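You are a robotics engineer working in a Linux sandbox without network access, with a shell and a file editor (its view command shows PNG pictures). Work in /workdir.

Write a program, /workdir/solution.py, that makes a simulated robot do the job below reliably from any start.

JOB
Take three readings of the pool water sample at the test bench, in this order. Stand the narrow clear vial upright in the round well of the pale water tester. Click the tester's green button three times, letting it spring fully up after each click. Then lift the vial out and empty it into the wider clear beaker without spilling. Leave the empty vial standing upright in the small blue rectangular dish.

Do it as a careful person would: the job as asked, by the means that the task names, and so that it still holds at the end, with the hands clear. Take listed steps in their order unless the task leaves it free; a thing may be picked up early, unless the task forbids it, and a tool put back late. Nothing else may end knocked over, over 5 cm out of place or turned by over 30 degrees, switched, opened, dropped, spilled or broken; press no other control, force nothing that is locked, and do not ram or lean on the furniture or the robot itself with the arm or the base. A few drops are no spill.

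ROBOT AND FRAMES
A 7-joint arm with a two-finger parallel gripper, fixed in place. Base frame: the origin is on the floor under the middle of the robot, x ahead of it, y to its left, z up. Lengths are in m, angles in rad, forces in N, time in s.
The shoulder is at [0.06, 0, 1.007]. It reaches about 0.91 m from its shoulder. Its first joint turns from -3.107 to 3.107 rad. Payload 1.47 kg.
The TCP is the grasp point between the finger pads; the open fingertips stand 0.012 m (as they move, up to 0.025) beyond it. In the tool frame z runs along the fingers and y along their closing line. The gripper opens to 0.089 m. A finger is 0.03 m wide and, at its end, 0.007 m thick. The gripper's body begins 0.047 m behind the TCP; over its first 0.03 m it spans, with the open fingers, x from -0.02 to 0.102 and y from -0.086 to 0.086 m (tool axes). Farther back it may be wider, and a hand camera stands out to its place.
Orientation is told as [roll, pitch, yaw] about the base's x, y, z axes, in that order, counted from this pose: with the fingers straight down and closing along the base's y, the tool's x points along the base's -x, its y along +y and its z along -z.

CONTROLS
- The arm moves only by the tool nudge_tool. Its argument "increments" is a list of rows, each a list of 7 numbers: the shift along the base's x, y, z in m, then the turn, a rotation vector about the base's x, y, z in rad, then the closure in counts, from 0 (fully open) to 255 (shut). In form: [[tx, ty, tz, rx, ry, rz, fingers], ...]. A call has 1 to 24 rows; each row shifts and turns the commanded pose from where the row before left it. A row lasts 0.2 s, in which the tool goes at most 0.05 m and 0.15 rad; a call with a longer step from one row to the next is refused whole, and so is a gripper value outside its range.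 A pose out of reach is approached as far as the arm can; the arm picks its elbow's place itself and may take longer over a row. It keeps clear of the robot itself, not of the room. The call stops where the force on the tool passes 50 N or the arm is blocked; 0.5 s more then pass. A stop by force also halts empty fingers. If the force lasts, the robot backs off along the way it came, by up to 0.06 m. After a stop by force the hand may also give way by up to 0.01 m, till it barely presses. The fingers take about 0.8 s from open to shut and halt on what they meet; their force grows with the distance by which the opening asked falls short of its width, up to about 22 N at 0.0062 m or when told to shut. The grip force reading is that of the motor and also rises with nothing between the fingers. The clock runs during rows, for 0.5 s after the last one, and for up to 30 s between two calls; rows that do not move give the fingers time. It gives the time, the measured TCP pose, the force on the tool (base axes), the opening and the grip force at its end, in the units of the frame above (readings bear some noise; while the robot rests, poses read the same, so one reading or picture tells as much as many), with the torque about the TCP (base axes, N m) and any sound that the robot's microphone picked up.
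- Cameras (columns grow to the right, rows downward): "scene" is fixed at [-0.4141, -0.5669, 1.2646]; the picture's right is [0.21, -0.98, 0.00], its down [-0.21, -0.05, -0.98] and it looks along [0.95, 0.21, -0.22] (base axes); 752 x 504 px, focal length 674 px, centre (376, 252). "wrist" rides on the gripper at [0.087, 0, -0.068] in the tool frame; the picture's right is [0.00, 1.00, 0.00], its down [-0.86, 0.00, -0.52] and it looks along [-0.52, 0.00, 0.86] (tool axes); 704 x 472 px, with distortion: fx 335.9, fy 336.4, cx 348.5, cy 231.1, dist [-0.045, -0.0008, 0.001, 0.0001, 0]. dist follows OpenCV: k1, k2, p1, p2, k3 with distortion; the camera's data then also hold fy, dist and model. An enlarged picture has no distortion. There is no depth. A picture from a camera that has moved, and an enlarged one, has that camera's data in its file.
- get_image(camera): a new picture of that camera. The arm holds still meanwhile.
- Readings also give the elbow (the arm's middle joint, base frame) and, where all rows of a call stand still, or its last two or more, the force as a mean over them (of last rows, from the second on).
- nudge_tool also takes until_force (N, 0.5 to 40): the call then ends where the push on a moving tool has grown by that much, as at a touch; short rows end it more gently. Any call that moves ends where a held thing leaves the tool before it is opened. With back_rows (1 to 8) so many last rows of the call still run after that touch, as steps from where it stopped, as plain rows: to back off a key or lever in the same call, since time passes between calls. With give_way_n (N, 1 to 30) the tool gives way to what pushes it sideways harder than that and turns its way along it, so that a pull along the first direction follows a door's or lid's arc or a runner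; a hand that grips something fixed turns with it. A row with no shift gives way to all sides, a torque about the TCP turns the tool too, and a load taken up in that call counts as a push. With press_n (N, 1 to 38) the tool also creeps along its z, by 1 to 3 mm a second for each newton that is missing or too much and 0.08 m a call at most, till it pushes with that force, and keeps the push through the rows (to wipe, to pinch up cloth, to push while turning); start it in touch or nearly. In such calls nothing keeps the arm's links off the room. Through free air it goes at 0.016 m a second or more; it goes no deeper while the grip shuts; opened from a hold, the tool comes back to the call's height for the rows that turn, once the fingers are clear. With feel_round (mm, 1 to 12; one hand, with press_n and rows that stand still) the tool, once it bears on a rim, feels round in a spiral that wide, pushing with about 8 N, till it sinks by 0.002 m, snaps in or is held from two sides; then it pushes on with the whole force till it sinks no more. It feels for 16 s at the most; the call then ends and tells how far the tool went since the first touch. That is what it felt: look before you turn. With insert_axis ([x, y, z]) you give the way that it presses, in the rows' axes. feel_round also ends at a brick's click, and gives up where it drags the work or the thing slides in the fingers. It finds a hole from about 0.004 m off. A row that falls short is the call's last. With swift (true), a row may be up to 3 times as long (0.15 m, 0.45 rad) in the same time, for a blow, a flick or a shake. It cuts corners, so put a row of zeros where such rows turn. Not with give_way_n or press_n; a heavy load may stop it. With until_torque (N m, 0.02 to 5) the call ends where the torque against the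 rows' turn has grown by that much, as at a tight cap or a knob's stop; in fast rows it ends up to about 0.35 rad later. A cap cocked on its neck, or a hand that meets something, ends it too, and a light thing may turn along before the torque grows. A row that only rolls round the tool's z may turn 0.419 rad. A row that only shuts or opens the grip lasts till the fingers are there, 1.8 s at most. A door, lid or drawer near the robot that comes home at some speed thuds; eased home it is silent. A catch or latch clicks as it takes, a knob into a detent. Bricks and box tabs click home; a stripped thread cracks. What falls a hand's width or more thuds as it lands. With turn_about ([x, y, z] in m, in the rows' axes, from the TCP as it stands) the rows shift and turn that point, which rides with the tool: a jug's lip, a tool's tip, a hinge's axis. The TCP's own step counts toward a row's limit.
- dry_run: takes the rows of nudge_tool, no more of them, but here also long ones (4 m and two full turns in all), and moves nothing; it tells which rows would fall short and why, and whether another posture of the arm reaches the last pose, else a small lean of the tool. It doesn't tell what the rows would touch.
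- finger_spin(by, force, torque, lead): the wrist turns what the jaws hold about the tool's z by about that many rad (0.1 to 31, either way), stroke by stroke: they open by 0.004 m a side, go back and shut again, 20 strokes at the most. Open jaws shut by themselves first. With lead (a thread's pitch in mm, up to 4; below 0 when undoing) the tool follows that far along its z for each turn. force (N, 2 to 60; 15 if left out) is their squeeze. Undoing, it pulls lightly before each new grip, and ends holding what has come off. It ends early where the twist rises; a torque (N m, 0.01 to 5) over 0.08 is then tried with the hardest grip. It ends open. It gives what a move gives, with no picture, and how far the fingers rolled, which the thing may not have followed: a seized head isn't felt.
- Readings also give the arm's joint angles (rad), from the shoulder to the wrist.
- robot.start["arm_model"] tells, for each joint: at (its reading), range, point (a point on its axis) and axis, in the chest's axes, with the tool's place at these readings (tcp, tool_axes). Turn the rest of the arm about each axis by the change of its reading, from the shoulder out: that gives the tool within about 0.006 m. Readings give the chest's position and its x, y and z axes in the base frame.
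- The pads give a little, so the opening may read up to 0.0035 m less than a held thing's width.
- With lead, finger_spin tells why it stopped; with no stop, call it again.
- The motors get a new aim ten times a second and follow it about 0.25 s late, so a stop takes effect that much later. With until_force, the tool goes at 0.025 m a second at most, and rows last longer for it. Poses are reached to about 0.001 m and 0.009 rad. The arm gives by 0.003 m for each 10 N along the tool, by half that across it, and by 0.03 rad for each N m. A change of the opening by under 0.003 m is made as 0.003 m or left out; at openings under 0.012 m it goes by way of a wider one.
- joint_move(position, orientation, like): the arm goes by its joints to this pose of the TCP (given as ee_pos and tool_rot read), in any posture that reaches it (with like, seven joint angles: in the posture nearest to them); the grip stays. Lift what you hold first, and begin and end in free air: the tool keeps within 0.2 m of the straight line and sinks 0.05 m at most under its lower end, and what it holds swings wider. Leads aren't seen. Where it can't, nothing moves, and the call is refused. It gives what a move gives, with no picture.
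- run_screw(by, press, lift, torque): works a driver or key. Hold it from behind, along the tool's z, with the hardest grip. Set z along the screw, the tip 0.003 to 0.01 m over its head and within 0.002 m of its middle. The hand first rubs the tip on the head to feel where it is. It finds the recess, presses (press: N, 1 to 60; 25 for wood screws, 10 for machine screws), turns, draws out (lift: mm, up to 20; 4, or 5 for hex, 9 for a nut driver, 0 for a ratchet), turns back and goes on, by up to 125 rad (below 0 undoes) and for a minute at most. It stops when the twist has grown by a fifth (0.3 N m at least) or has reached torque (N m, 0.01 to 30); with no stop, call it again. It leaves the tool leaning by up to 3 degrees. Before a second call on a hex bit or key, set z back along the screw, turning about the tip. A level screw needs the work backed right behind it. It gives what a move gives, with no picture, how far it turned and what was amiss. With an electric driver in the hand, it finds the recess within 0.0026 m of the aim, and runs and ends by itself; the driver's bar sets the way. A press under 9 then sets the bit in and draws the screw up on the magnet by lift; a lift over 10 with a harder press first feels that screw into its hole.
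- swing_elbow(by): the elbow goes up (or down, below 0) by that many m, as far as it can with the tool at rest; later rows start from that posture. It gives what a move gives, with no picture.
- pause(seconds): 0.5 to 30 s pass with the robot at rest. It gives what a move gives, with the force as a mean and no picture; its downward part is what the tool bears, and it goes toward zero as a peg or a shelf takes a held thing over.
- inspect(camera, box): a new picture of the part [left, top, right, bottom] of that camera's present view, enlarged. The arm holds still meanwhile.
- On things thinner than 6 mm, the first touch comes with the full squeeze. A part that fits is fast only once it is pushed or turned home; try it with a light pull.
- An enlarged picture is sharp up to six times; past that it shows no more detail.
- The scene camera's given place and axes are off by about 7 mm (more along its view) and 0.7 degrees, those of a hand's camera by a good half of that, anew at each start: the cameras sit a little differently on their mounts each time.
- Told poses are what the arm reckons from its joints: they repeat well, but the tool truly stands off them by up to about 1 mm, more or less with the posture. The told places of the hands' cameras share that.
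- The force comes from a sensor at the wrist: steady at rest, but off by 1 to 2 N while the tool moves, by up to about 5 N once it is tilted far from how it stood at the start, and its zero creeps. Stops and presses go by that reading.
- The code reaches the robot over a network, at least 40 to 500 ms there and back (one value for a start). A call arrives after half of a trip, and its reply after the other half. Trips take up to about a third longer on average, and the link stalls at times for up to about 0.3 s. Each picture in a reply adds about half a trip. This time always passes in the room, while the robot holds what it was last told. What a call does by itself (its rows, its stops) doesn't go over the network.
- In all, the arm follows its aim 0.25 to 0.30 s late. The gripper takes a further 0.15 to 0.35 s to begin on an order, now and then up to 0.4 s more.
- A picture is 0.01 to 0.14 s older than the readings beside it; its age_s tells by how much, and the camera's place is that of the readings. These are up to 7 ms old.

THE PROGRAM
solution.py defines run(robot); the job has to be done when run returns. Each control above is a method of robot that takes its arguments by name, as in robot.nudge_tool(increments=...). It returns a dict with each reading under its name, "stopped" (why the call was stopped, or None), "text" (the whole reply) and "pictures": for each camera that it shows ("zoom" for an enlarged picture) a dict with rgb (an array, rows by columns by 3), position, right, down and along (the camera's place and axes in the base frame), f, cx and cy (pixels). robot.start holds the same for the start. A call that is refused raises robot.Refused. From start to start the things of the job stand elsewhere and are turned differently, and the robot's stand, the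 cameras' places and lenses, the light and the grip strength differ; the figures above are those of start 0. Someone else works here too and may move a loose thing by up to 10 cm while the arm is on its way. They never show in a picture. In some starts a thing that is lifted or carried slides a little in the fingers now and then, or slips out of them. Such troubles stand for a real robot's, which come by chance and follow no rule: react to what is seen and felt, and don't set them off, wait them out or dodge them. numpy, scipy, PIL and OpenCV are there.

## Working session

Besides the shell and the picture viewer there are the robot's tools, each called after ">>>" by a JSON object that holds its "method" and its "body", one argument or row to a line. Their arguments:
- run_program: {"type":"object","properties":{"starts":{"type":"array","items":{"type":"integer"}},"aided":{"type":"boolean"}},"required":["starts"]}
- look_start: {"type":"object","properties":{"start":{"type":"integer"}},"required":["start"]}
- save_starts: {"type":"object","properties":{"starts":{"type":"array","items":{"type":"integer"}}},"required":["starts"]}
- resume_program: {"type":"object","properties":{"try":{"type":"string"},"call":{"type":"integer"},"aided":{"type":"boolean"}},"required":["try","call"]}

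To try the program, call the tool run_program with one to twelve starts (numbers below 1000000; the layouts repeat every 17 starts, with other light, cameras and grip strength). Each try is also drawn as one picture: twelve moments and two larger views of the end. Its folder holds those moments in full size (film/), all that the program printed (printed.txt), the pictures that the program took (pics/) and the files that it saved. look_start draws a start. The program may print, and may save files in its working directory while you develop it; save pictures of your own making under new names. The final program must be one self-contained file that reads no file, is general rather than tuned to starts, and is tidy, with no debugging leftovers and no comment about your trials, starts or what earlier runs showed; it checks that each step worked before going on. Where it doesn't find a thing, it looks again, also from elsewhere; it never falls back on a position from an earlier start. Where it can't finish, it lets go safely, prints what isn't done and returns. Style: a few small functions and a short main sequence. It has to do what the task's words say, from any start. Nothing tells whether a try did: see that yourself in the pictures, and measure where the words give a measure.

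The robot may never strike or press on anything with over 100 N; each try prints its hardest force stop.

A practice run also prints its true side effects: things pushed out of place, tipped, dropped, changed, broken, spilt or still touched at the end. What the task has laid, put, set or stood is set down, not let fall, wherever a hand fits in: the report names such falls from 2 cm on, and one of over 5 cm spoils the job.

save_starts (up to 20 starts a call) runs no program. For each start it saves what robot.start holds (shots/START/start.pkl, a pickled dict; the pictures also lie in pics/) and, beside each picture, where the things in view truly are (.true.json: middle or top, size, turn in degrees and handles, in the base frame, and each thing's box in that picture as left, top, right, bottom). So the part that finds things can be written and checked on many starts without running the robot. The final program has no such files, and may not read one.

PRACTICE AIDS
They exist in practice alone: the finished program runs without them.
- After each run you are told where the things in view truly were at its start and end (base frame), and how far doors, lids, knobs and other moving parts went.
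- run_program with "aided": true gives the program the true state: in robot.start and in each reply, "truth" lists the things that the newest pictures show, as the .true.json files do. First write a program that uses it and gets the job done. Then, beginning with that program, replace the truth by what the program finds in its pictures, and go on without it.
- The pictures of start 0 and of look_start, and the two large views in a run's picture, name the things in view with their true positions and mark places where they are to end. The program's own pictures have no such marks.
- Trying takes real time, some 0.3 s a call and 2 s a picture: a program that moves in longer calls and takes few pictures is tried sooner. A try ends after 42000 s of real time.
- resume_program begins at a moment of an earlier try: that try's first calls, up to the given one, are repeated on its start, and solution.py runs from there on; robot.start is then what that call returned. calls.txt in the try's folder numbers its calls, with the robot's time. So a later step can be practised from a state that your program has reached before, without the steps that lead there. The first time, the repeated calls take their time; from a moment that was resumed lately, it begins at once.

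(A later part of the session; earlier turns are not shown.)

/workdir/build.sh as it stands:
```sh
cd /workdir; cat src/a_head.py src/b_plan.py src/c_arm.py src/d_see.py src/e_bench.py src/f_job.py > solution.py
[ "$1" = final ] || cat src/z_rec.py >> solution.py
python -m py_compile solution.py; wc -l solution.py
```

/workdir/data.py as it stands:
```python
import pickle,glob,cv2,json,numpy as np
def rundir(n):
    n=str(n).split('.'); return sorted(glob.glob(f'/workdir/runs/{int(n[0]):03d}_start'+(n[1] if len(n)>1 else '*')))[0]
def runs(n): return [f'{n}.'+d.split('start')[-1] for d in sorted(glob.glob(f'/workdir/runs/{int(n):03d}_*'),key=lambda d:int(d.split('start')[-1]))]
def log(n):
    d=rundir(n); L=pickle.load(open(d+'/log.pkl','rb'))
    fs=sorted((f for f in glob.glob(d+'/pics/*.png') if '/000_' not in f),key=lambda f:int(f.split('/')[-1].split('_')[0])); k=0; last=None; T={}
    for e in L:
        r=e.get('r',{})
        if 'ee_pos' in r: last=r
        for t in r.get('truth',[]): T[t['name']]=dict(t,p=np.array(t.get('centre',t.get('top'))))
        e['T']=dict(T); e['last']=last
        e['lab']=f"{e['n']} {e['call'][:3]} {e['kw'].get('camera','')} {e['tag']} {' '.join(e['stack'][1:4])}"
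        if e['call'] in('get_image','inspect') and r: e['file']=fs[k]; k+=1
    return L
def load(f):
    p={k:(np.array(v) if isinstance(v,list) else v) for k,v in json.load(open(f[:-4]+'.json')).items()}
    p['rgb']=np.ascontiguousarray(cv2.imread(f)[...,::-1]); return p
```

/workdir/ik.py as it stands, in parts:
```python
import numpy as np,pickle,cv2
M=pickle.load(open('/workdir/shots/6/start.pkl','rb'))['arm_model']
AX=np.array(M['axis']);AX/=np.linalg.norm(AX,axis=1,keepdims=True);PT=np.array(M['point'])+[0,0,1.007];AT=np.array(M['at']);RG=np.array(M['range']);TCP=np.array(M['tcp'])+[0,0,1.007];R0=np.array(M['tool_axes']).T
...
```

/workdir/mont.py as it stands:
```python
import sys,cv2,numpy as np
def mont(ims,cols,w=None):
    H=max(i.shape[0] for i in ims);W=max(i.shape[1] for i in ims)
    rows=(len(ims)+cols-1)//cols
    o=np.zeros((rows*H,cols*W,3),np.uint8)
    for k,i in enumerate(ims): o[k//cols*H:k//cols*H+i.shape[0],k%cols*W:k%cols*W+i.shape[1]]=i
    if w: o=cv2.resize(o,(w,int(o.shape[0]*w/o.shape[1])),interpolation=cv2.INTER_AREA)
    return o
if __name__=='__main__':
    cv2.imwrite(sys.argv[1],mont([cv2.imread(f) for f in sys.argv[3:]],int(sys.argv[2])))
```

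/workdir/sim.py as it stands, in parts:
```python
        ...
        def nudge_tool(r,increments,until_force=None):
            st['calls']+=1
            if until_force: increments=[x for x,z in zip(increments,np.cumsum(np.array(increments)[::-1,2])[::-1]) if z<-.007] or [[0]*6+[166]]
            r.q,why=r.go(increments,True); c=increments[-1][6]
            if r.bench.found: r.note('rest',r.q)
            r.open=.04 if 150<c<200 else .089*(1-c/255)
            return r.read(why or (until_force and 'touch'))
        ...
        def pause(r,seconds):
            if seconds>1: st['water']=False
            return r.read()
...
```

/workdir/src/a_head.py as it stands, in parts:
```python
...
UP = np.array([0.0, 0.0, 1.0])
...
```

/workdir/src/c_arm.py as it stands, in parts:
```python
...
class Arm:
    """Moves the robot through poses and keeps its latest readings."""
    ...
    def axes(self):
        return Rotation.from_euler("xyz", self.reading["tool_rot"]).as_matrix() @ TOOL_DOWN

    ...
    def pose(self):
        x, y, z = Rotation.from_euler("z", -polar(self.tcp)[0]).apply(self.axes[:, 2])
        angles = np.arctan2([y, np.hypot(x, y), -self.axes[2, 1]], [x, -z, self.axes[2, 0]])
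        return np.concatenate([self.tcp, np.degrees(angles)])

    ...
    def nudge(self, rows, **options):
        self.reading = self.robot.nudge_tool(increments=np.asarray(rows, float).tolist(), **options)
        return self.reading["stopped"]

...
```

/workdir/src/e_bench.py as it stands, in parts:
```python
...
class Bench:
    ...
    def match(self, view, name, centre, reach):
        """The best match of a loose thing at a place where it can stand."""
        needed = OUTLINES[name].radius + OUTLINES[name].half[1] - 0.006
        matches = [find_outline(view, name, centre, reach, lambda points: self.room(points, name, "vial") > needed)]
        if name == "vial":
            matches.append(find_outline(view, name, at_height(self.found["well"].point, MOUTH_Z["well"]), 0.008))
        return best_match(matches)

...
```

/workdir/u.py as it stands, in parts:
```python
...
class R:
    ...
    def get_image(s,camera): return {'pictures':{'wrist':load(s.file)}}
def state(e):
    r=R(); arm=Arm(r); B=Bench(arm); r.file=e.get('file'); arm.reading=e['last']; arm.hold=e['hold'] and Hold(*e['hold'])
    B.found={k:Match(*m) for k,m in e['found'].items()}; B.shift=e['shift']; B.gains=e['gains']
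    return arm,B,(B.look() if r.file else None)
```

```bash
cd /workdir && cat t21.py t17.py t22.py u.py ed.py src/z_rec.py src/y_stress.py calls.py show.py holds.py; ls runs
```

```text
from u import *
import sys,time
Arm.settle=lambda s:None
def do(n):
    o=[]; h0=None
    for e in log(n):
        if not e.get('hold'): h0=None; continue
        h0=h0 or Hold(*e['hold'])
        if 'file' in e and len(o)<22:
            arm,B,v=state(e); t=time.time(); F=find_hold(v,arm.tcp,arm.axes,h0); t=time.time()-t; s,h,w,r,b,d=F[0]
            alt=[f for f in F if abs(upright_tilt(f[1])-upright_tilt(h))>5][0]
            o.append('%d:%.0f/%.0f r%.0f b%.0f d%.0f m%.0f%s'%(e['n'],(h.mouth-GRIP_POINT)@h.axis*1e3,upright_tilt(h),r*100,b*100,d*1e3,(s-alt[0])*100,'W'*int(w))); h0=h
    return n+' %.1fs '%t+'|'.join(o)
from multiprocessing import Pool
with Pool(2) as P: print(*P.map(do,[n for k in sys.argv[1].split(',') for n in (runs(k) if '.' not in k else [k])],1),sep='\n')
from u import *
from mont import mont
import sys
ims=[]
for a in sys.argv[1:]:
    n,c=a.split(':'); e=log(n)[int(c)-1]; Arm.settle=lambda s:None; arm,B,v=state(e); im=cv2.imread(e['file']); K=2
    im=cv2.resize(im,None,fx=K,fy=K,interpolation=cv2.INTER_CUBIC)
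    def ring(c,ax,r,col):
        u=unit(np.cross(ax,(.3,.8,.1)));w=np.cross(ax,u)
        for t in np.linspace(0,6.28,36): cv2.circle(im,tuple(((v.pixels(c+r*(np.cos(t)*u+np.sin(t)*w))+.5)*K).astype(int).tolist()),1,col,-1)
    if arm.hold:
        h,_=find_hold(v,arm.tcp,arm.axes,arm.hold); print(a,'mouth',h.mouth*1e3,'prev',arm.hold.mouth*1e3,upright_tilt(h),'world',arm.tcp+arm.axes@h.mouth,'well',B.found['well'].point)
        ring(arm.tcp+arm.axes@h.mouth,arm.axes@h.axis,.0194,(0,0,255)); ring(arm.tcp+arm.axes@(h.mouth-.085*h.axis),arm.axes@h.axis,.0194,(0,255,255))
    ring(B.found['well'].point,UP,.0252,(0,255,0))
    if 'beaker' in B.found: ring(B.found['beaker'].point,UP,.0387,(255,0,255))
    ims.append(im[400:944,450:950])
cv2.imwrite('v/a.png',mont(ims,3))
from u import *
from mont import mont
import sys
ims=[];Arm.settle=lambda s:None
for a in sys.argv[1:]:
    n,c=a.split(':'); e=log(n)[int(c)-1]; arm,B,v=state(e); im=cv2.imread(e['file']); cv2.putText(im,a,(3,14),0,.5,(0,255,255))
    for k in ('beaker','dish','vial'):
        if k in B.found:
            m=B.match(v,k,B.found[k].point,.11); print(a,k,'%.2f'%m.score,m.point,'was',B.found[k].point)
            if m.score>.45:
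              o=OUTLINES[k]
              for t in np.linspace(0,6.28,40):
                d=np.array([np.cos(t),np.sin(t)]); p=Rotation.from_euler('z',m.yaw).apply([*(d*o.radius+np.sign(d)*o.half),0]); cv2.circle(im,tuple(v.pixels(m.point+p).round().astype(int).tolist()),1,(0,0,255),-1)
    ims.append(im)
cv2.imwrite('v/a.png',mont(ims,2))
from data import *
exec(''.join(open(f'/workdir/src/{f}.py').read() for f in('a_head','b_plan','c_arm','d_see','e_bench','f_job')))
np.set_printoptions(precision=4,suppress=True,linewidth=220)
class R:
    start=None
    def get_image(s,camera): return {'pictures':{'wrist':load(s.file)}}
def state(e):
    r=R(); arm=Arm(r); B=Bench(arm); r.file=e.get('file'); arm.reading=e['last']; arm.hold=e['hold'] and Hold(*e['hold'])
    B.found={k:Match(*m) for k,m in e['found'].items()}; B.shift=e['shift']; B.gains=e['gains']
    return arm,B,(B.look() if r.file else None)
def sub(p,*pairs):
    p='/workdir/src/'+p+'.py'; s=open(p).read()
    for a,b in pairs:
        assert s.count(a)==1,(p,a,s.count(a)); s=s.replace(a,b)
    open(p,'w').write(s)
def cut(p,a,b,new):
    p='/workdir/src/'+p+'.py'; s=open(p).read(); i=s.index(a); j=s.index(b,i+1) if b else len(s)
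    open(p,'w').write(s[:i]+new+s[j:])


_run = run
class _Rec:
    def __init__(s, robot):
        s._r=robot; s.start=robot.start; s.Refused=robot.Refused; s.log=[]; s.tag=''
    def __getattr__(s, name):
        def call(**kw):
            import sys
            f=sys._getframe(1); st=[]; B=None
            while f and len(st)<9:
                st.append(f.f_code.co_name); B=B or f.f_locals.get('bench'); f=f.f_back
            e=dict(n=len(s.log)+1,call=name,kw=kw,tag=s.tag,stack=st); s.log.append(e)
            if B: e.update(found={k:tuple(m) for k,m in B.found.items()},hold=B.arm.hold and tuple(B.arm.hold),pose=B.arm.pose,shift=B.shift,gains=B.gains)
            r=getattr(s._r,name)(**kw)
            e['r']={k:v for k,v in r.items() if k!='pictures'}
            return r
        return call
def run(robot):
    import pickle,builtins,traceback
    r=_Rec(robot)
    globals()['print']=lambda *a: builtins.print(len(r.log),*[str(x)[:90] for x in a])
    try: _run(r)
    except Exception: builtins.print(traceback.format_exc()[-400:])
    finally: pickle.dump(r.log,open('log.pkl','wb'))


_rng = np.random.default_rng()
_done = set()
def _displace(bench, name):
    m = bench.found[name]
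    for _ in range(200):
        a = _rng.uniform(0, 6.28); p = m.point + _rng.uniform(.02, .1) * np.array([np.cos(a), np.sin(a), 0])
        if bench.room(p[None], name)[0] > .05 and .33 < polar(p)[1] < .86: break
    bench.found[name] = m._replace(point=p); print('displace', name, ((p - m.point) * 1e3).round())
def _once(k):
    if k in _done: return False
    _done.add(k); return True
_load, _empty, _park, _firm = load_tester, empty_vial, park_vial, require_firm_hold
_k = _rng.integers(1, 5); _n = [0]; _w = _rng.integers(0, 3)
def load_tester(arm, bench):
    if _once('v'): _displace(bench, 'vial')
    _load(arm, bench)
def empty_vial(arm, bench):
    if not arm.hold: pick_up(arm, bench, (50, 45, 55, 60), ["dish", "beaker"])
    if _once('b'): _displace(bench, 'beaker')
    _empty(arm, bench)
def park_vial(arm, bench):
    if _w == 0 and _once('n'): raise NoWay('forced no way')
    if _once('d'): _displace(bench, 'dish')
    _park(arm, bench)
def require_firm_hold(arm):
    _n[0] += 1
    if _n[0] == _k: raise Slid('forced slid %d' % _k)
    _firm(arm)
import sys,re
from data import *
np.set_printoptions(precision=3,suppress=True,linewidth=220)
for n in sys.argv[1].split(','):
  for e in log(n):
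    r=e.get('r',{}); st=[s for s in e['stack'][1:] if s not in('nudge','follow','attempt','run','<module>','move')][:3]
    lab=f"{e['n']} {e['call'][:3]} {'<'.join(st)}"
    if len(sys.argv)>3 and not int(sys.argv[3])<=e['n']<=int(sys.argv[4]): continue
    if re.search(sys.argv[2],lab):
        if 'ee_pos' in r: print(lab,r['time_s'],np.array(r['ee_pos']),'F',r['force'],'o',r['opening'],'q',np.round(r['joint angles'],1),r.get('heard') or '',(r.get('stopped') or '')[:60])
        else: print(lab,r.get('text','REFUSED')[:100] if e['call']!='get_image' else '')
import sys,cv2,re
from mont import mont
from data import *
ims=[]
for n in sys.argv[1].split(','):
  for e in log(n):
    if 'file' in e and re.search(sys.argv[2],e['lab']):
        im=cv2.imread(e['file']); s=float(sys.argv[4]) if len(sys.argv)>4 else .55; im=cv2.resize(im,None,fx=s,fy=s,interpolation=cv2.INTER_AREA); cv2.putText(im,n+':'+e['lab'],(3,14),0,.45,(0,255,255)); ims.append(im)
cv2.imwrite('v/a.png',mont(ims,int(sys.argv[3])));print(len(ims))
from u import *
import sys
for k in sys.argv[1].split(','):
  for n in (runs(k) if '.' not in k else [k]):
    last=None; o=[]
    for e in log(n):
        h=e.get('hold')
        if h and (last is None or not np.array_equal(h[0],last)):
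            d=h[0]-GRIP_POINT; o.append(('|' if last is None else '')+'%d:%.0f/%.0f'%(e['n'],d@h[1]*1e3,upright_tilt(Hold(*h))))
        last=h and h[0]
    print(n,*o)
002_start0
003_start0
005_start1
006_start0
006_start10
006_start12
006_start13
006_start15
006_start2
006_start4
006_start5
006_start6
006_start9
007_start102
007_start105
007_start109
008_start119
008_start120
008_start121
008_start123
008_start124
008_start125
008_start127
008_start128
009_start124
010_start124
010_start129
010_start130
010_start131
010_start132
010_start133
010_start134
010_start135
011_start124
012_start136
012_start138
012_start140
012_start142
012_start148
012_start149
013_start6
014_start138
015_start138
016_start153
016_start154
016_start155
016_start156
016_start157
016_start158
016_start159
016_start160
016_start161
017_start154
017_start156
017_start159
017_start162
017_start163
017_start164
017_start165
017_start166
017_start167
017_start168
017_start169
018_start124
018_start134
018_start157
018_start162
018_start169
```

```bash
cd /workdir && export OMP_NUM_THREADS=1 && python t22.py 18.157:131 18.157:199
```

```text
18.157:131 beaker 0.00 [0.502  0.3394 0.97  ] was [0.655  0.4924 0.97  ]
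18.157:131 dish 0.82 [0.3868 0.1169 0.89  ] was [0.3867 0.1169 0.89  ]
18.157:131 vial 0.88 [0.3811 0.1094 0.969 ] was [0.3811 0.1093 0.969 ]
18.157:199 beaker 0.00 [0.502  0.3394 0.97  ] was [0.655  0.4924 0.97  ]
18.157:199 dish 0.84 [0.3872 0.1165 0.89  ] was [0.3871 0.1165 0.89  ]
18.157:199 vial 0.88 [0.3799 0.1087 0.969 ] was [0.3799 0.1086 0.969 ]
```

View /workdir/v/a.png

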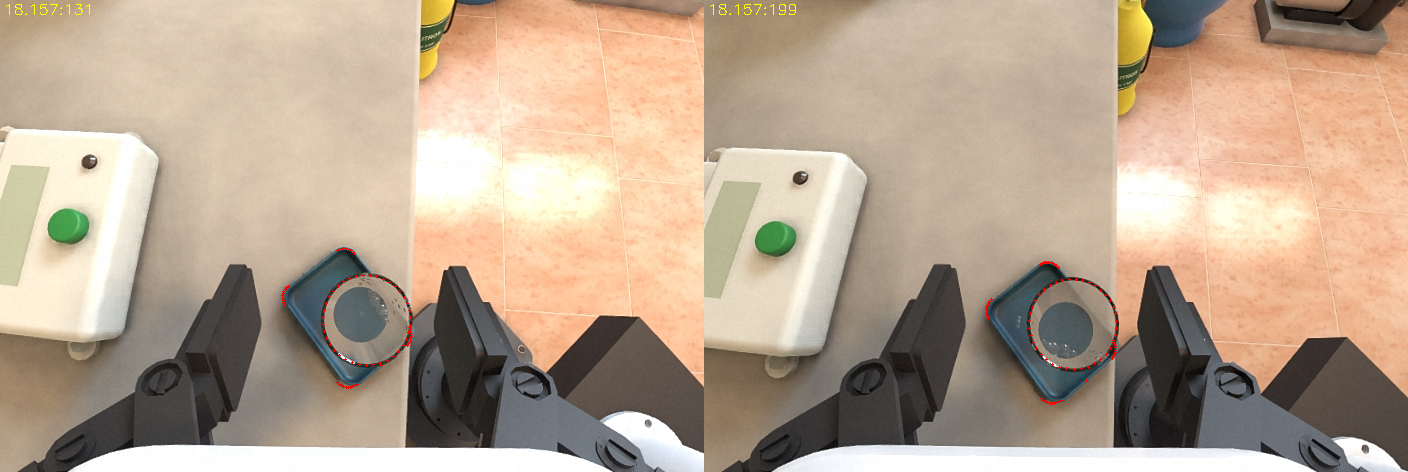

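```bash
cd /workdir && export OMP_NUM_THREADS=1 && python calls.py 18.157 'nud|get' 108 135; cat runs/018_start157/printed.txt; python - <<'E'
from u import *
for e in log('18.157'):
    if 'file' in e and 100<e['n']<260: print(e['n'],e['lab'],{k:np.round(m[1],4) for k,m in e['found'].items() if k in('dish','vial')}, e['hold'] and np.round(e['hold'][0],4), np.round(e['pose'],3))
E
python show.py 18.157 '^(11[0-9]|12[0-9]|13[01])' 3 .7
```

```text
109 nud empty_vial<_run_code 179.6 [0.619 0.508 1.02 ] F [0.4, 0.1, -0.9] o 0.0385 q [ 0.7  0.7 -0.2  1.3  1.1  0.9 -0.1]  
110 nud empty_vial<_run_code 184.6 [0.588 0.496 1.043] F [0.1, -0.2, -0.4] o 0.0385 q [ 0.7  0.5 -0.1  1.4  1.   0.9 -1.5]  
112 get empty_vial<_run_code<_run_module_as_main 
114 nud start_plan<look_at<park_vial 190.8 [0.53  0.173 1.056] F [0.3, 0.4, -0.8] o 0.0385 q [ 0.4 -0.1 -0.3  2.1  0.9  1.1 -1.8]  
115 nud start_plan<look_at<park_vial 194.0 [ 0.339 -0.015  1.012] F [0.2, -0.2, -0.3] o 0.0385 q [-0.  -0.8 -0.6  2.7  0.5  1.2 -1.8]  
117 get look_at<park_vial<_run_code 
119 nud start_plan<carry_to<park_vial 203.9 [0.384 0.119 1.006] F [-0.3, -0.8, -0.3] o 0.0385 q [-0.  -0.8  0.8  2.7 -0.4  0.9  1.6]  
121 get carry_to<park_vial<_run_code 
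122 nud lower<set_down<park_vial 208.4 [0.384 0.118 0.994] F [-0.2, -1.0, -0.4] o 0.0385 q [-0.  -0.7  0.7  2.7 -0.3  0.9  1.5]  
123 nud lower<set_down<park_vial 211.7 [0.384 0.118 0.95 ] F [-0.3, -0.7, 0.4] o 0.0385 q [-0.1 -0.7  0.8  2.7 -0.4  0.8  1.6]  stopped in row 13: the force on the tool changed by as much 
125 get set_down<park_vial<_run_code 
126 nud grip<set_down<park_vial 216.5 [0.384 0.118 0.95 ] F [-0.2, -0.9, 0.2] o 0.0676 q [-0.1 -0.7  0.8  2.7 -0.4  0.8  1.6]  
127 nud set_down<park_vial 218.7 [0.384 0.118 1.009] F [-0.2, -0.8, -0.1] o 0.0676 q [-0.  -0.8  0.7  2.6 -0.3  0.9  1.5]  
129 get set_down<park_vial<_run_code 
131 get park_vial<_run_code<_run_module_as_main 
132 nud recover<_run_code<_run_module_as_main 223.9 [0.384 0.119 1.03 ] F [0.0, -1.2, 0.0] o 0.0676 q [-0.  -0.8  0.6  2.6 -0.3  1.   1.4]  
134 nud start_plan<pick_up<park_vial 225.3 [0.376 0.114 1.009] F [-0.2, -0.7, -0.1] o 0.0676 q [ 0.  -0.8  0.7  2.7 -0.3  0.9  1.5]  
131 park_vial: the vial stands off the middle of the dish
151 park_vial: the vial has slid in the fingers
199 park_vial: the vial stands off the middle of the dish
240 Done.
104 104 get wrist  empty_vial attempt run {'dish': array([0.3935, 0.1156, 0.89  ])} [ 0.0204  0.     -0.0076] [ 0.6    0.503  1.045 44.849 50.18  45.188]
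112 112 get wrist  empty_vial attempt run {'dish': array([0.3935, 0.1156, 0.89  ])} [ 0.0204 -0.     -0.0077] [ 0.588  0.496  1.043 44.672 50.192  0.239]
117 117 get wrist  look_at park_vial attempt {'dish': array([0.3935, 0.1156, 0.89  ])} [ 0.0206  0.     -0.0105] [ 0.339 -0.016  1.012 69.692 50.193 -0.43 ]
121 121 get wrist  carry_to park_vial attempt {'dish': array([0.3873, 0.1152, 0.89  ])} [ 0.0214  0.     -0.0112] [  0.384   0.119   1.005 -60.483  49.905   0.241]
125 125 get wrist  set_down park_vial attempt {'dish': array([0.3873, 0.1152, 0.89  ])} [ 0.0171  0.     -0.0117] [  0.384   0.118   0.95  -61.253  43.602  -0.12 ]
129 129 get wrist  set_down park_vial attempt {'dish': array([0.3873, 0.1152, 0.89  ]), 'vial': array([0.3873, 0.1152, 0.969 ])} None [  0.384   0.118   1.009 -61.225  43.602  -0.12 ]
131 131 get wrist  park_vial attempt run {'dish': array([0.3867, 0.1169, 0.89  ]), 'vial': array([0.3811, 0.1093, 0.969 ])} None [  0.384   0.118   1.009 -61.225  43.602  -0.12 ]
136 136 get wrist  pick_up park_vial attempt {'dish': array([0.3868, 0.1169, 0.89  ]), 'vial': array([0.3811, 0.1094, 0.969 ])} None [  0.376   0.114   1.01  -61.369  44.808  -0.519]
139 139 get wrist  pick_up park_vial attempt {'dish': array([0.387, 0.116, 0.89 ]), 'vial': array([0.3812, 0.1092, 0.969 ])} None [  0.376   0.114   0.949 -60.784  45.093   0.4  ]
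145 145 get wrist  pick_up park_vial attempt {'dish': array([0.387, 0.116, 0.89 ])} [ 0.0191  0.     -0.0091] [  0.376   0.114   0.968 -61.09   44.977   0.057]
148 148 get wrist  pick_up park_vial attempt {'dish': array([0.387, 0.116, 0.89 ])} [ 0.0166  0.     -0.0101] [  0.376   0.114   0.99  -60.957  44.977   0.057]
151 151 get wrist  pick_up park_vial attempt {'dish': array([0.387, 0.116, 0.89 ])} [ 0.0166 -0.     -0.0102] [  0.377   0.114   1.009 -61.089  44.977   0.057]
155 155 get wrist  set_down let_go recover {'dish': array([0.387, 0.116, 0.89 ])} [-0.0094 -0.      0.002 ] [  0.387   0.104   0.97  -60.023  24.523  -0.   ]
159 159 get wrist  set_down let_go recover {'dish': array([0.387, 0.116, 0.89 ]), 'vial': array([0.3813, 0.1095, 0.969 ])} None [  0.386   0.104   1.035 -60.009  24.007  -0.   ]
165 165 get wrist  pick_up park_vial attempt {'dish': array([0.387, 0.116, 0.89 ]), 'vial': array([0.3797, 0.1095, 0.969 ])} None [ 0.381  0.101  1.009 75.909 49.793 -0.533]
168 168 get wrist  pick_up park_vial attempt {'dish': array([0.3869, 0.1162, 0.89  ]), 'vial': array([0.3798, 0.1105, 0.969 ])} None [ 0.38   0.103  0.948 76.121 50.077  0.144]
174 174 get wrist  pick_up park_vial attempt {'dish': array([0.3869, 0.1162, 0.89  ])} [ 0.0207  0.     -0.0074] [ 0.381  0.103  0.969 76.219 50.077  0.144]
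177 177 get wrist  pick_up park_vial attempt {'dish': array([0.3869, 0.1162, 0.89  ])} [ 0.0206 -0.     -0.0075] [ 0.38   0.102  0.988 76.289 50.019  0.096]
180 180 get wrist  pick_up park_vial attempt {'dish': array([0.3869, 0.1162, 0.89  ])} [ 0.0206  0.     -0.0074] [ 0.38   0.102  1.008 75.86  49.792 -0.436]
185 185 get wrist  look_at park_vial attempt {'dish': array([0.3869, 0.1162, 0.89  ])} [ 0.0206 -0.     -0.0074] [ 0.333 -0.015  1.012 71.076 50.02   0.192]
189 189 get wrist  carry_to park_vial attempt {'dish': array([0.387, 0.115, 0.89 ])} [ 0.0207 -0.     -0.0073] [  0.381   0.12    1.008 -60.797  50.134   0.144]
193 193 get wrist  set_down park_vial attempt {'dish': array([0.387, 0.115, 0.89 ])} [ 0.0207  0.     -0.0074] [  0.381   0.12    0.949 -62.075  50.191  -0.096]
197 197 get wrist  set_down park_vial attempt {'dish': array([0.387, 0.115, 0.89 ]), 'vial': array([0.387, 0.115, 0.969])} None [  0.382   0.12    1.008 -62.173  49.676  -0.146]
199 199 get wrist  park_vial attempt run {'dish': array([0.3871, 0.1165, 0.89  ]), 'vial': array([0.3799, 0.1086, 0.969 ])} None [  0.382   0.12    1.008 -62.173  49.676  -0.146]
205 205 get wrist  pick_up park_vial attempt {'dish': array([0.3872, 0.1165, 0.89  ]), 'vial': array([0.3799, 0.1087, 0.969 ])} None [ 0.381  0.101  1.009 76.218 50.077 -0.192]
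208 208 get wrist  pick_up park_vial attempt {'dish': array([0.3863, 0.1167, 0.89  ]), 'vial': array([0.3796, 0.11  , 0.969 ])} None [ 0.38   0.102  0.948 76.237 49.676  0.195]
214 214 get wrist  pick_up park_vial attempt {'dish': array([0.3863, 0.1167, 0.89  ])} [ 0.0207  0.     -0.0074] [ 0.38   0.102  0.968 76.894 50.421  0.332]
217 217 get wrist  pick_up park_vial attempt {'dish': array([0.3863, 0.1167, 0.89  ])} [ 0.0205 -0.     -0.0076] [ 0.379  0.102  0.989 76.169 49.676  0.097]
220 220 get wrist  pick_up park_vial attempt {'dish': array([0.3863, 0.1167, 0.89  ])} [ 0.0206  0.     -0.0075] [ 0.38   0.102  1.008 75.945 50.134 -0.239]
224 224 get wrist  look_at park_vial attempt {'dish': array([0.3863, 0.1167, 0.89  ])} [ 0.0207 -0.     -0.0074] [ 0.332 -0.014  1.012 70.979 50.077  0.   ]
228 228 get wrist  carry_to park_vial attempt {'dish': array([0.3876, 0.1149, 0.89  ])} [ 0.0199  0.     -0.0067] [ 0.386  0.107  1.009 61.08  49.905  0.193]
232 232 get wrist  set_down park_vial attempt {'dish': array([0.3876, 0.1149, 0.89  ])} [ 0.0205 -0.     -0.0076] [ 0.386  0.108  0.949 61.718 49.792 -0.436]
236 236 get wrist  set_down park_vial attempt {'dish': array([0.3876, 0.1149, 0.89  ]), 'vial': array([0.3876, 0.1149, 0.969 ])} None [ 0.387  0.108  1.008 62.417 50.42  -0.095]
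238 238 get wrist  park_vial attempt run {'dish': array([0.3876, 0.1149, 0.89  ]), 'vial': array([0.388 , 0.1153, 0.969 ])} None [ 0.387  0.108  1.008 62.417 50.42  -0.095]
6
```

View /workdir/v/a.png

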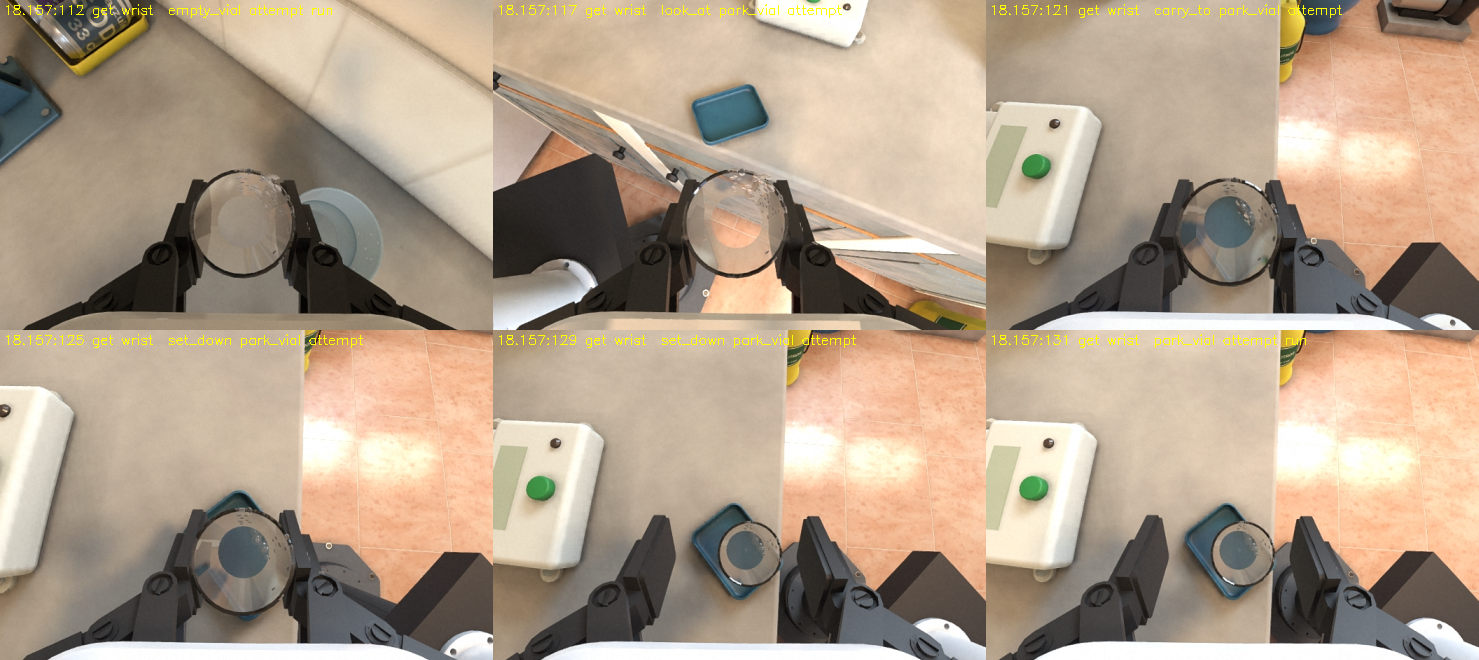

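```bash
cd /workdir && export OMP_NUM_THREADS=1 && cat data.py; ls runs/018_start157 runs/018_start157/pics | head -60; python - <<'E'
from u import *
Arm.settle=lambda s:None
for k in ('16','17','18'):
  for n in runs(k):
    o=[]
    for e in log(n):
        if 'file' in e and 'set_down' in e['lab'] and not e['hold']:
            arm,B,v=state(e); p=B.found['vial'].point; m=B.match(v,'vial',p,.11); d=(m.point-p)
            y=arm.axes[:,1]; x=np.cross(y,UP)
            o.append('%d z%.3f f%.0f s%.0f sw%.0f'%(e['n'],p[2],d@x*1e3,d@y*1e3,arm.pose[3]))
    print(n,' | '.join(o))
E
```

```text
import pickle,glob,cv2,json,numpy as np
def rundir(n):
    n=str(n).split('.'); return sorted(glob.glob(f'/workdir/runs/{int(n[0]):03d}_start'+(n[1] if len(n)>1 else '*')))[0]
def runs(n): return [f'{n}.'+d.split('start')[-1] for d in sorted(glob.glob(f'/workdir/runs/{int(n):03d}_*'),key=lambda d:int(d.split('start')[-1]))]
def log(n):
    d=rundir(n); L=pickle.load(open(d+'/log.pkl','rb'))
    fs=sorted((f for f in glob.glob(d+'/pics/*.png') if '/000_' not in f),key=lambda f:int(f.split('/')[-1].split('_')[0])); k=0; last=None; T={}
    for e in L:
        r=e.get('r',{})
        if 'ee_pos' in r: last=r
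        for t in r.get('truth',[]): T[t['name']]=dict(t,p=np.array(t.get('centre',t.get('top'))))
        e['T']=dict(T); e['last']=last
        e['lab']=f"{e['n']} {e['call'][:3]} {e['kw'].get('camera','')} {e['tag']} {' '.join(e['stack'][1:4])}"
        if e['call'] in('get_image','inspect') and r: e['file']=fs[k]; k+=1
    return L
def load(f):
    p={k:(np.array(v) if isinstance(v,list) else v) for k,v in json.load(open(f[:-4]+'.json')).items()}
    p['rgb']=np.ascontiguousarray(cv2.imread(f)[...,::-1]); return p
runs/018_start157:
calls.txt
film
film.png
log.pkl
pics
printed.txt
solution.py

runs/018_start157/pics:
000_scene.json
000_scene.png
000_wrist.json
000_wrist.png
001_scene.json
001_scene.png
006_wrist.json
006_wrist.png
010_wrist.json
010_wrist.png
015_wrist.json
015_wrist.png
020_wrist.json
020_wrist.png
025_wrist.json
025_wrist.png
029_wrist.json
029_wrist.png
034_wrist.json
034_wrist.png
042_wrist.json
042_wrist.png
046_wrist.json
046_wrist.png
053_wrist.json
053_wrist.png
057_wrist.json
057_wrist.png
061_wrist.json
061_wrist.png
066_wrist.json
066_wrist.png
072_wrist.json
072_wrist.png
077_wrist.json
077_wrist.png
103_wrist.json
103_wrist.png
107_wrist.json
107_wrist.png
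114_wrist.json
114_wrist.png
117_wrist.json
117_wrist.png
121_wrist.json
121_wrist.png
127_wrist.json
127_wrist.png
137_wrist.json
137_wrist.png
16.153 51 z0.981 f-1 s0 sw-24 | 111 z0.969 f-0 s0 sw49
16.154 47 z0.965 f3 s1 sw-0
16.155 51 z0.981 f2 s0 sw1 | 112 z0.969 f-0 s1 sw62
16.156 131 z0.981 f2 s0 sw-1
16.157 47 z0.965 f-4 s2 sw36 | 73 z0.981 f1 s0 sw-0 | 133 z0.969 f-1 s1 sw63
16.158 51 z0.981 f-1 s-1 sw-24 | 110 z0.969 f-0 s0 sw-0
16.159 51 z0.981 f-1 s-0 sw0 | 164 z0.965 f15 s4 sw-1
16.160 51 z0.981 f-1 s1 sw-25 | 111 z0.969 f-0 s0 sw37
16.161 60 z0.981 f2 s0 sw-1 | 120 z0.969 f-0 s0 sw49
17.154 55 z0.981 f0 s-0 sw-25 | 121 z0.969 f-3 s1 sw24
17.156 55 z0.981 f-1 s-0 sw-25 | 115 z0.969 f-0 s0 sw-25
17.159 56 z0.981 f-1 s0 sw0 | 115 z0.969 f-0 s0 sw37
17.162 
17.163 56 z0.981 f-0 s-1 sw24 | 116 z0.969 f1 s0 sw-0
17.164 55 z0.981 f-2 s-0 sw-24 | 114 z0.969 f-0 s-0 sw-62
17.165 55 z0.981 f-1 s0 sw-12 | 114 z0.969 f-0 s0 sw-24
17.166 55 z0.981 f0 s-0 sw25 | 114 z0.969 f0 s-0 sw-24
17.167 57 z0.981 f0 s-1 sw-25 | 117 z0.969 f-0 s1 sw49
17.168 56 z0.981 f0 s0 sw-24 | 116 z0.969 f-0 s1 sw78
17.169 56 z0.981 f1 s0 sw-12 | 115 z0.969 f-11 s5 sw36 | 145 z0.969 f-0 s1 sw37
18.124 63 z0.981 f-2 s-1 sw-24
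18.134 51 z0.965 f0 s-0 sw-37 | 89 z0.981 f2 s-0 sw-24 | 155 z0.969 f-1 s1 sw77
18.157 63 z0.981 f0 s0 sw24 | 129 z0.969 f1 s8 sw-61 | 159 z0.969 f1 s1 sw-60 | 197 z0.969 f1 s9 sw-62 | 236 z0.969 f-0 s0 sw62
18.162 63 z0.981 f0 s-0 sw13 | 136 z0.969 f2 s-0 sw-0
18.169 62 z0.981 f1 s0 sw-11 | 127 z0.969 f-1 s1 sw37
```

```bash
cd /workdir && export OMP_NUM_THREADS=1 && python - <<'E'
from u import *
L=log('18.157')
for i in (123,124,126,127,128,194,195):
    e=L[i-1]; print(i,e['r']['text'].replace('\n',' | ')[:520]); 
    if 'increments' in e['kw']: print(np.array(e['kw']['increments'])[:12])
import pickle
s=pickle.load(open(sorted(glob.glob('shots/*/start.pkl'))[0],'rb'));print([j['range'] for j in s['arm_model']['joints']] if 'joints' in s['arm_model'] else s['arm_model'])
E
```

```text
123 time_s: 211.7 | ee_pos: [0.3842, 0.1182, 0.9495] | tool_rot: [0.0, 0.761, 2.424] | force: [-0.3, -0.7, 0.4] | ft_torque: [0.12, -0.08, 0.1] | opening: 0.0385 | grip_force: 19.4 | joint angles: [-0.072, -0.696, 0.785, 2.74, -0.384, 0.78, 1.6] | elbow: [-0.096, 0.0491, 1.2558] | joints allow a turn about the tool's z of: [0.698, -5.061] | chest position: [0.0001, -0.0001, 1.007] | chest axes: [[1.0, 0.0, 0.0], [0.0, 1.0, 0.0], [0.0, 0.0, 1.0]] | stopped in row 13: the force on the tool changed by as much as was asked
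[[  0.       0.      -0.0007  -0.      -0.0001  -0.     166.    ]
 [  0.       0.      -0.0019  -0.      -0.0002  -0.     166.    ]
 [  0.       0.      -0.003   -0.0001  -0.0003  -0.0001 166.    ]
 [  0.       0.      -0.0038  -0.0001  -0.0004  -0.0001 166.    ]
 [  0.       0.      -0.0045  -0.0001  -0.0005  -0.0001 166.    ]
 [  0.       0.      -0.005   -0.0001  -0.0005  -0.0001 166.    ]
 [  0.       0.      -0.0052  -0.0001  -0.0005  -0.0001 166.    ]
 [  0.       0.      -0.0053  -0.0001  -0.0006  -0.0001 166.    ]
 [  0.       0.      -0.0052  -0.0001  -0.0005  -0.0001 166.    ]
 [  0.       0.      -0.005   -0.0001  -0.0005  -0.0001 166.    ]
 [  0.       0.      -0.0045  -0.0001  -0.0005  -0.0001 166.    ]
 [  0.       0.      -0.0038  -0.0001  -0.0004  -0.0001 166.    ]]
124 time_s: 212.8 | ee_pos: [0.3836, 0.1176, 0.9496] | tool_rot: [0.002, 0.761, 2.424] | force: [-0.3, -0.9, 0.2] | mean force: [-0.19, -0.78, 0.12] | ft_torque: [0.12, -0.05, 0.1] | opening: 0.0385 | grip_force: 19.7 | joint angles: [-0.07, -0.7, 0.784, 2.744, -0.384, 0.78, 1.599] | elbow: [-0.0969, 0.0479, 1.2549] | chest position: [0.0001, -0.0001, 1.007] | chest axes: [[1.0, 0.0, 0.0], [0.0, 1.0, 0.0], [0.0, 0.0, 1.0]]
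126 time_s: 216.5 | ee_pos: [0.3837, 0.1177, 0.9496] | tool_rot: [0.002, 0.761, 2.426] | force: [-0.2, -0.9, 0.2] | mean force: [-0.18, -0.87, -0.01] | ft_torque: [0.12, -0.05, 0.1] | opening: 0.0676 | grip_force: 0.0 | joint angles: [-0.07, -0.7, 0.784, 2.744, -0.384, 0.78, 1.599] | elbow: [-0.0969, 0.0479, 1.2549] | joints allow a turn about the tool's z of: [0.698, -5.061] | chest position: [0.0001, -0.0001, 1.007] | chest axes: [[1.0, 0.0, 0.0], [0.0, 1.0, 0.0], [0.0, 0.0, 1.0]]
[[ 0.  0.  0.  0.  0.  0. 60.]
 [ 0.  0.  0.  0.  0.  0. 60.]
 [ 0.  0.  0.  0.  0.  0. 60.]
 [ 0.  0.  0.  0.  0.  0. 60.]]
127 time_s: 218.7 | ee_pos: [0.384, 0.1184, 1.0089] | tool_rot: [0.0, 0.761, 2.426] | force: [-0.2, -0.8, -0.1] | ft_torque: [0.1, -0.08, 0.08] | opening: 0.0676 | grip_force: 0.1 | joint angles: [-0.014, -0.764, 0.681, 2.641, -0.344, 0.93, 1.464] | elbow: [-0.1131, 0.0361, 1.2471] | joints allow a turn about the tool's z of: [0.349, -4.887] | chest position: [0.0001, -0.0001, 1.007] | chest axes: [[1.0, 0.0, 0.0], [0.0, 1.0, 0.0], [0.0, 0.0, 1.0]]
[[ 0.      0.      0.0025  0.0002  0.0001 -0.     60.    ]
 [ 0.      0.      0.0067  0.0004  0.0002 -0.     60.    ]
 [ 0.0001  0.0001  0.0095  0.0006  0.0003 -0.     60.    ]
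 [ 0.0001  0.0001  0.0109  0.0007  0.0004 -0.0001 60.    ]
 [ 0.0001  0.0001  0.0109  0.0007  0.0004 -0.0001 60.    ]
 [ 0.0001  0.0001  0.0095  0.0006  0.0003 -0.     60.    ]
 [ 0.      0.      0.0067  0.0004  0.0002 -0.     60.    ]
 [ 0.      0.      0.0025  0.0002  0.0001 -0.     60.    ]]
128 time_s: 219.7 | ee_pos: [0.384, 0.1183, 1.0087] | tool_rot: [0.002, 0.761, 2.426] | force: [-0.3, -1.1, 0.0] | mean force: [-0.32, -0.91, 0.01] | ft_torque: [0.13, -0.08, 0.11] | opening: 0.0676 | grip_force: 0.0 | joint angles: [-0.016, -0.764, 0.681, 2.641, -0.344, 0.93, 1.464] | elbow: [-0.1131, 0.0361, 1.2471] | chest position: [0.0001, -0.0001, 1.007] | chest axes: [[1.0, 0.0, 0.0], [0.0, 1.0, 0.0], [0.0, 0.0, 1.0]]
194 time_s: 320.0 | ee_pos: [0.3808, 0.1201, 0.9493] | tool_rot: [0.002, 0.876, 2.419] | force: [-0.3, -0.9, 0.1] | mean force: [-0.26, -0.79, 0.22] | ft_torque: [0.12, -0.07, 0.1] | opening: 0.0676 | grip_force: 0.0 | joint angles: [-0.091, -0.717, 0.881, 2.754, -0.471, 0.796, 1.737] | elbow: [-0.103, 0.055, 1.25] | joints allow a turn about the tool's z of: [0.349, -5.061] | chest position: [0.0001, -0.0001, 1.007] | chest axes: [[1.0, 0.0, 0.0], [0.0, 1.0, 0.0], [0.0, 0.0, 1.0]]
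[[ 0.  0.  0.  0.  0.  0. 60.]
 [ 0.  0.  0.  0.  0.  0. 60.]
 [ 0.  0.  0.  0.  0.  0. 60.]
 [ 0.  0.  0.  0.  0.  0. 60.]]
195 time_s: 322.2 | ee_pos: [0.3815, 0.1206, 1.0083] | tool_rot: [0.002, 0.866, 2.419] | force: [-0.2, -0.8, 0.1] | ft_torque: [0.11, -0.06, 0.09] | opening: 0.0676 | grip_force: 0.0 | joint angles: [-0.017, -0.782, 0.752, 2.662, -0.426, 0.929, 1.576] | elbow: [-0.119, 0.0391, 1.2418] | joints allow a turn about the tool's z of: [0.0, -5.061] | chest position: [0.0001, -0.0001, 1.007] | chest axes: [[1.0, 0.0, 0.0], [0.0, 1.0, 0.0], [0.0, 0.0, 1.0]]
[[ 0.     -0.      0.0025  0.0001  0.0001  0.     60.    ]
 [ 0.0001 -0.      0.0067  0.0004  0.0002  0.0001 60.    ]
 [ 0.0001 -0.      0.0095  0.0005  0.0003  0.0002 60.    ]
 [ 0.0001 -0.      0.0109  0.0006  0.0003  0.0002 60.    ]
 [ 0.0001 -0.      0.0109  0.0006  0.0003  0.0002 60.    ]
 [ 0.0001 -0.      0.0095  0.0005  0.0003  0.0002 60.    ]
 [ 0.0001 -0.      0.0067  0.0004  0.0002  0.0001 60.    ]
 [ 0.     -0.      0.0025  0.0001  0.0001  0.     60.    ]]
{'at': [-0.27192, -0.17488, -0.42499, 1.23116, -0.08151, 2.06839, 2.40786], 'range': [[-3.05433, 3.05433], [-2.02458, 2.05949], [-3.05433, 3.05433], [-0.05236, 3.15905], [-3.05433, 3.05433], [-1.65806, 3.10669], [-3.05433, 3.05433]], 'point': [[0.06, 0.0, 0.0], [0.06, 0.0, 0.0], [0.0109, 0.0137, 0.2885], [0.0505, -0.0198, 0.2969], [0.243, -0.2006, 0.5282], [0.243, -0.2006, 0.5282], [0.2997, -0.2513, 0.4313]], 'axis': [[0.0, 0.0, 1.0], [0.2685, 0.9633, 0.0], [-0.1675, 0.0467, 0.9848], [0.6357, 0.7686, 0.0717], [0.6547, -0.586, 0.4774], [0.6669, 0.7452, 0.0002], [0.0003, 0.0, -1.0]], 'slides': [False, False, False, False, False, False, False], 'tcp': [0.2997, -0.2513, 0.2815], 'tool_axes': [[-1.0, -0.0038, -0.0003], [-0.0038, 1.0, 0.0], [0.0003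, 0.0, -1.0]]}
```

View /workdir/runs/018_start157/film.png

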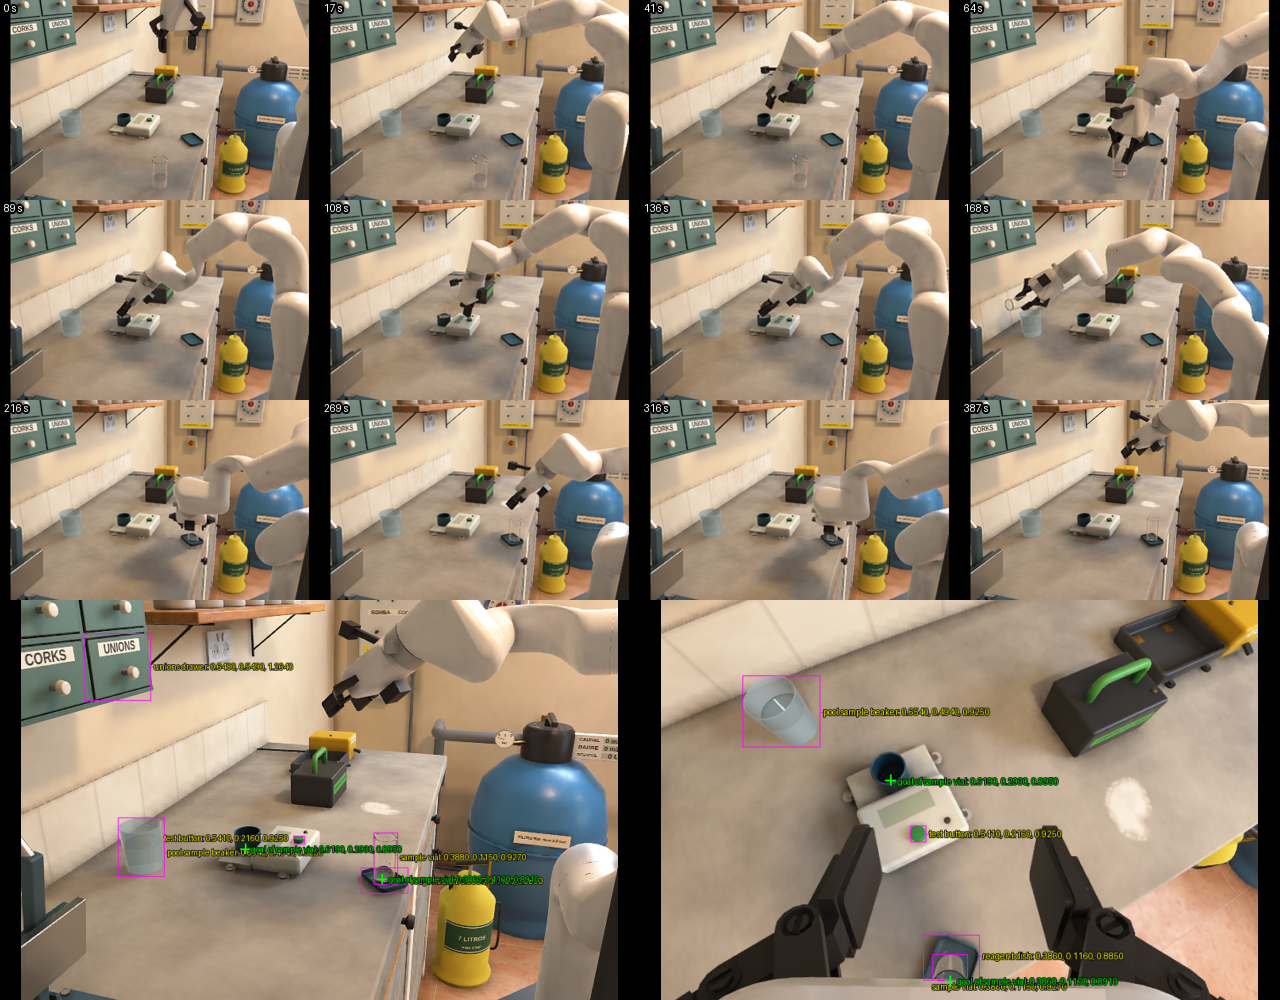

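```bash
cd /workdir && cat mkresume.py; sed -n 120,130p runs/018_start157/calls.txt | cut -c1-150; cp solution.py /tmp/sol18.py; cat > solution.py <<'E'
def run(robot):
    def show(r): print(r['time_s'], r['ee_pos'], r['tool_rot'], r['opening'], r['force'], r.get('heard'))
    robot.get_image(camera='wrist')
    show(robot.nudge_tool(increments=[[0,0,0,0,0,0,60]]*4))
    robot.get_image(camera='wrist')
    show(robot.pause(seconds=1))
    robot.get_image(camera='wrist')
    show(robot.nudge_tool(increments=[[0,0,z,0,0,0,60] for z in (.0025,.0067,.0095,.0109,.0109,.0095,.0067,.0025)]))
    robot.get_image(camera='wrist')
E
```

```text
import sys,pickle,os
from data import *
os.system('sh build.sh final')
n,call,pre,steps=sys.argv[1],int(sys.argv[2]),sys.argv[3],sys.argv[4]
L=log(n); e=L[call]; cl=[x for x in L[:call] if x['call']=='nudge_tool'][-1]['kw']['increments'][-1][6]
st=pickle.dumps({k:e[k] for k in('found','hold','pose','shift','gains')})
open('solution.py','a').write(f'''

def run(robot):
    import pickle
    e=pickle.loads({st!r}); arm=Arm(robot); bench=Bench(arm); arm.closure={int(cl)}
    arm.hold=e['hold'] and Hold(*e['hold']); bench.found={{k:Match(*m) for k,m in e['found'].items()}}; bench.shift=e['shift']; bench.gains=e['gains']
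    first=[1]
    def pre(arm,bench):
        if first:
            first.pop(); {pre}
    for s in [pre,{steps}]:
        if not attempt(s,arm,bench): break
'''+open('src/z_rec.py').read())
120 204.9 s pause
121 205.0 s get_image
122 208.4 s nudge_tool
123 211.7 s nudge_tool
124 212.8 s pause
125 212.8 s get_image
126 216.5 s nudge_tool
127 218.7 s nudge_tool
128 219.7 s pause
129 219.8 s get_image
130 221.6 s pause
```

>>> {"method": "resume_program", "body": {
  "try": "018_start157",
  "call": 125
}}

```text
start 157: the program ran to its end; ended at 219 s after 7 calls; force stops 0; side effects: none; picture: runs/019_start157/film.png
truly, at the start (base frame, m): sample vial middle [0.215, 0.344, 0.923], turned -14.0 degrees; water tester's well top [0.619, 0.293, 0.895], turned -45.0 degrees; test button middle [0.541, 0.216, 0.925], slid to -0.0 (shut 0.0, open 0.004); pool sample beaker middle [0.654, 0.494, 0.925], turned -75.0 degrees; reagent dish middle [0.386, 0.116, 0.885], turned 178.0 degrees
truly, at the end (base frame, m): sample vial middle [0.386, 0.11, 0.927], turned 175.0 degrees; water tester's well top [0.619, 0.293, 0.895], turned -45.0 degrees; test button middle [0.541, 0.216, 0.925], slid to -0.0 (shut 0.0, open 0.004); pool sample beaker middle [0.654, 0.494, 0.925], turned -75.0 degrees; reagent dish middle [0.386, 0.116, 0.885], turned 178.0 degrees; reagent drawer middle [0.542, 0.188, 0.744], slid to 0.0 (shut 0.0, open 0.361)
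truly, parts that move: test button slides from 0 (shut) to 4 (open) mm: -0 at the start, -0 to 4 on the way, -0 at the end; unions drawer slides from 0 (shut) to 121 (open) mm: 0 at the start, 0 to 0 on the way, 0 at the end; reagent drawer slides from 0 (shut) to 361 (open) mm: 0 at the start, 0 to 0 on the way, 0 at the end; caps drawer slides from 0 (shut) to 121 (open) mm: 0 at the start, 0 to 0 on the way, 0 at the end; corks drawer slides from 0 (shut) to 121 (open) mm: 0 at the start, 0 to 0 on the way, 0 at the end; keys drawer slides from 0 (shut) to 121 (open) mm: 0 at the start, 0 to 0 on the way, 0 at the end; can press lever turns from 0 (shut) to 80 (open) degrees: -0 at the start, -0 to -0 on the way, -0 at the end
215.0 [0.3838, 0.1176, 0.9495] [0.002, 0.761, 2.426] 0.0676 [-0.1, -0.7, 0.0] None
216.7 [0.3838, 0.1176, 0.9495] [0.002, 0.761, 2.426] 0.0676 [-0.2, -0.9, 0.0] None
219.0 [0.3838, 0.1179, 1.0088] [0.0, 0.761, 2.424] 0.0676 [-0.3, -1.0, 0.1] None
```

```bash
cd /workdir && ls runs/019_start157/pics | tail -12; python - <<'E'
import glob,cv2
from mont import mont
fs=sorted(glob.glob('runs/019_start157/pics/*wrist.png'))[-4:]
cv2.imwrite('v/a.png',mont([cv2.resize(cv2.imread(f)[200:472,200:500],None,fx=1.3,fy=1.3) for f in fs],4))
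E
```

```text
153_wrist.json
153_wrist.png
154_wrist.json
154_wrist.png
157_wrist.json
157_wrist.png
159_wrist.json
159_wrist.png
161_wrist.json
161_wrist.png
```

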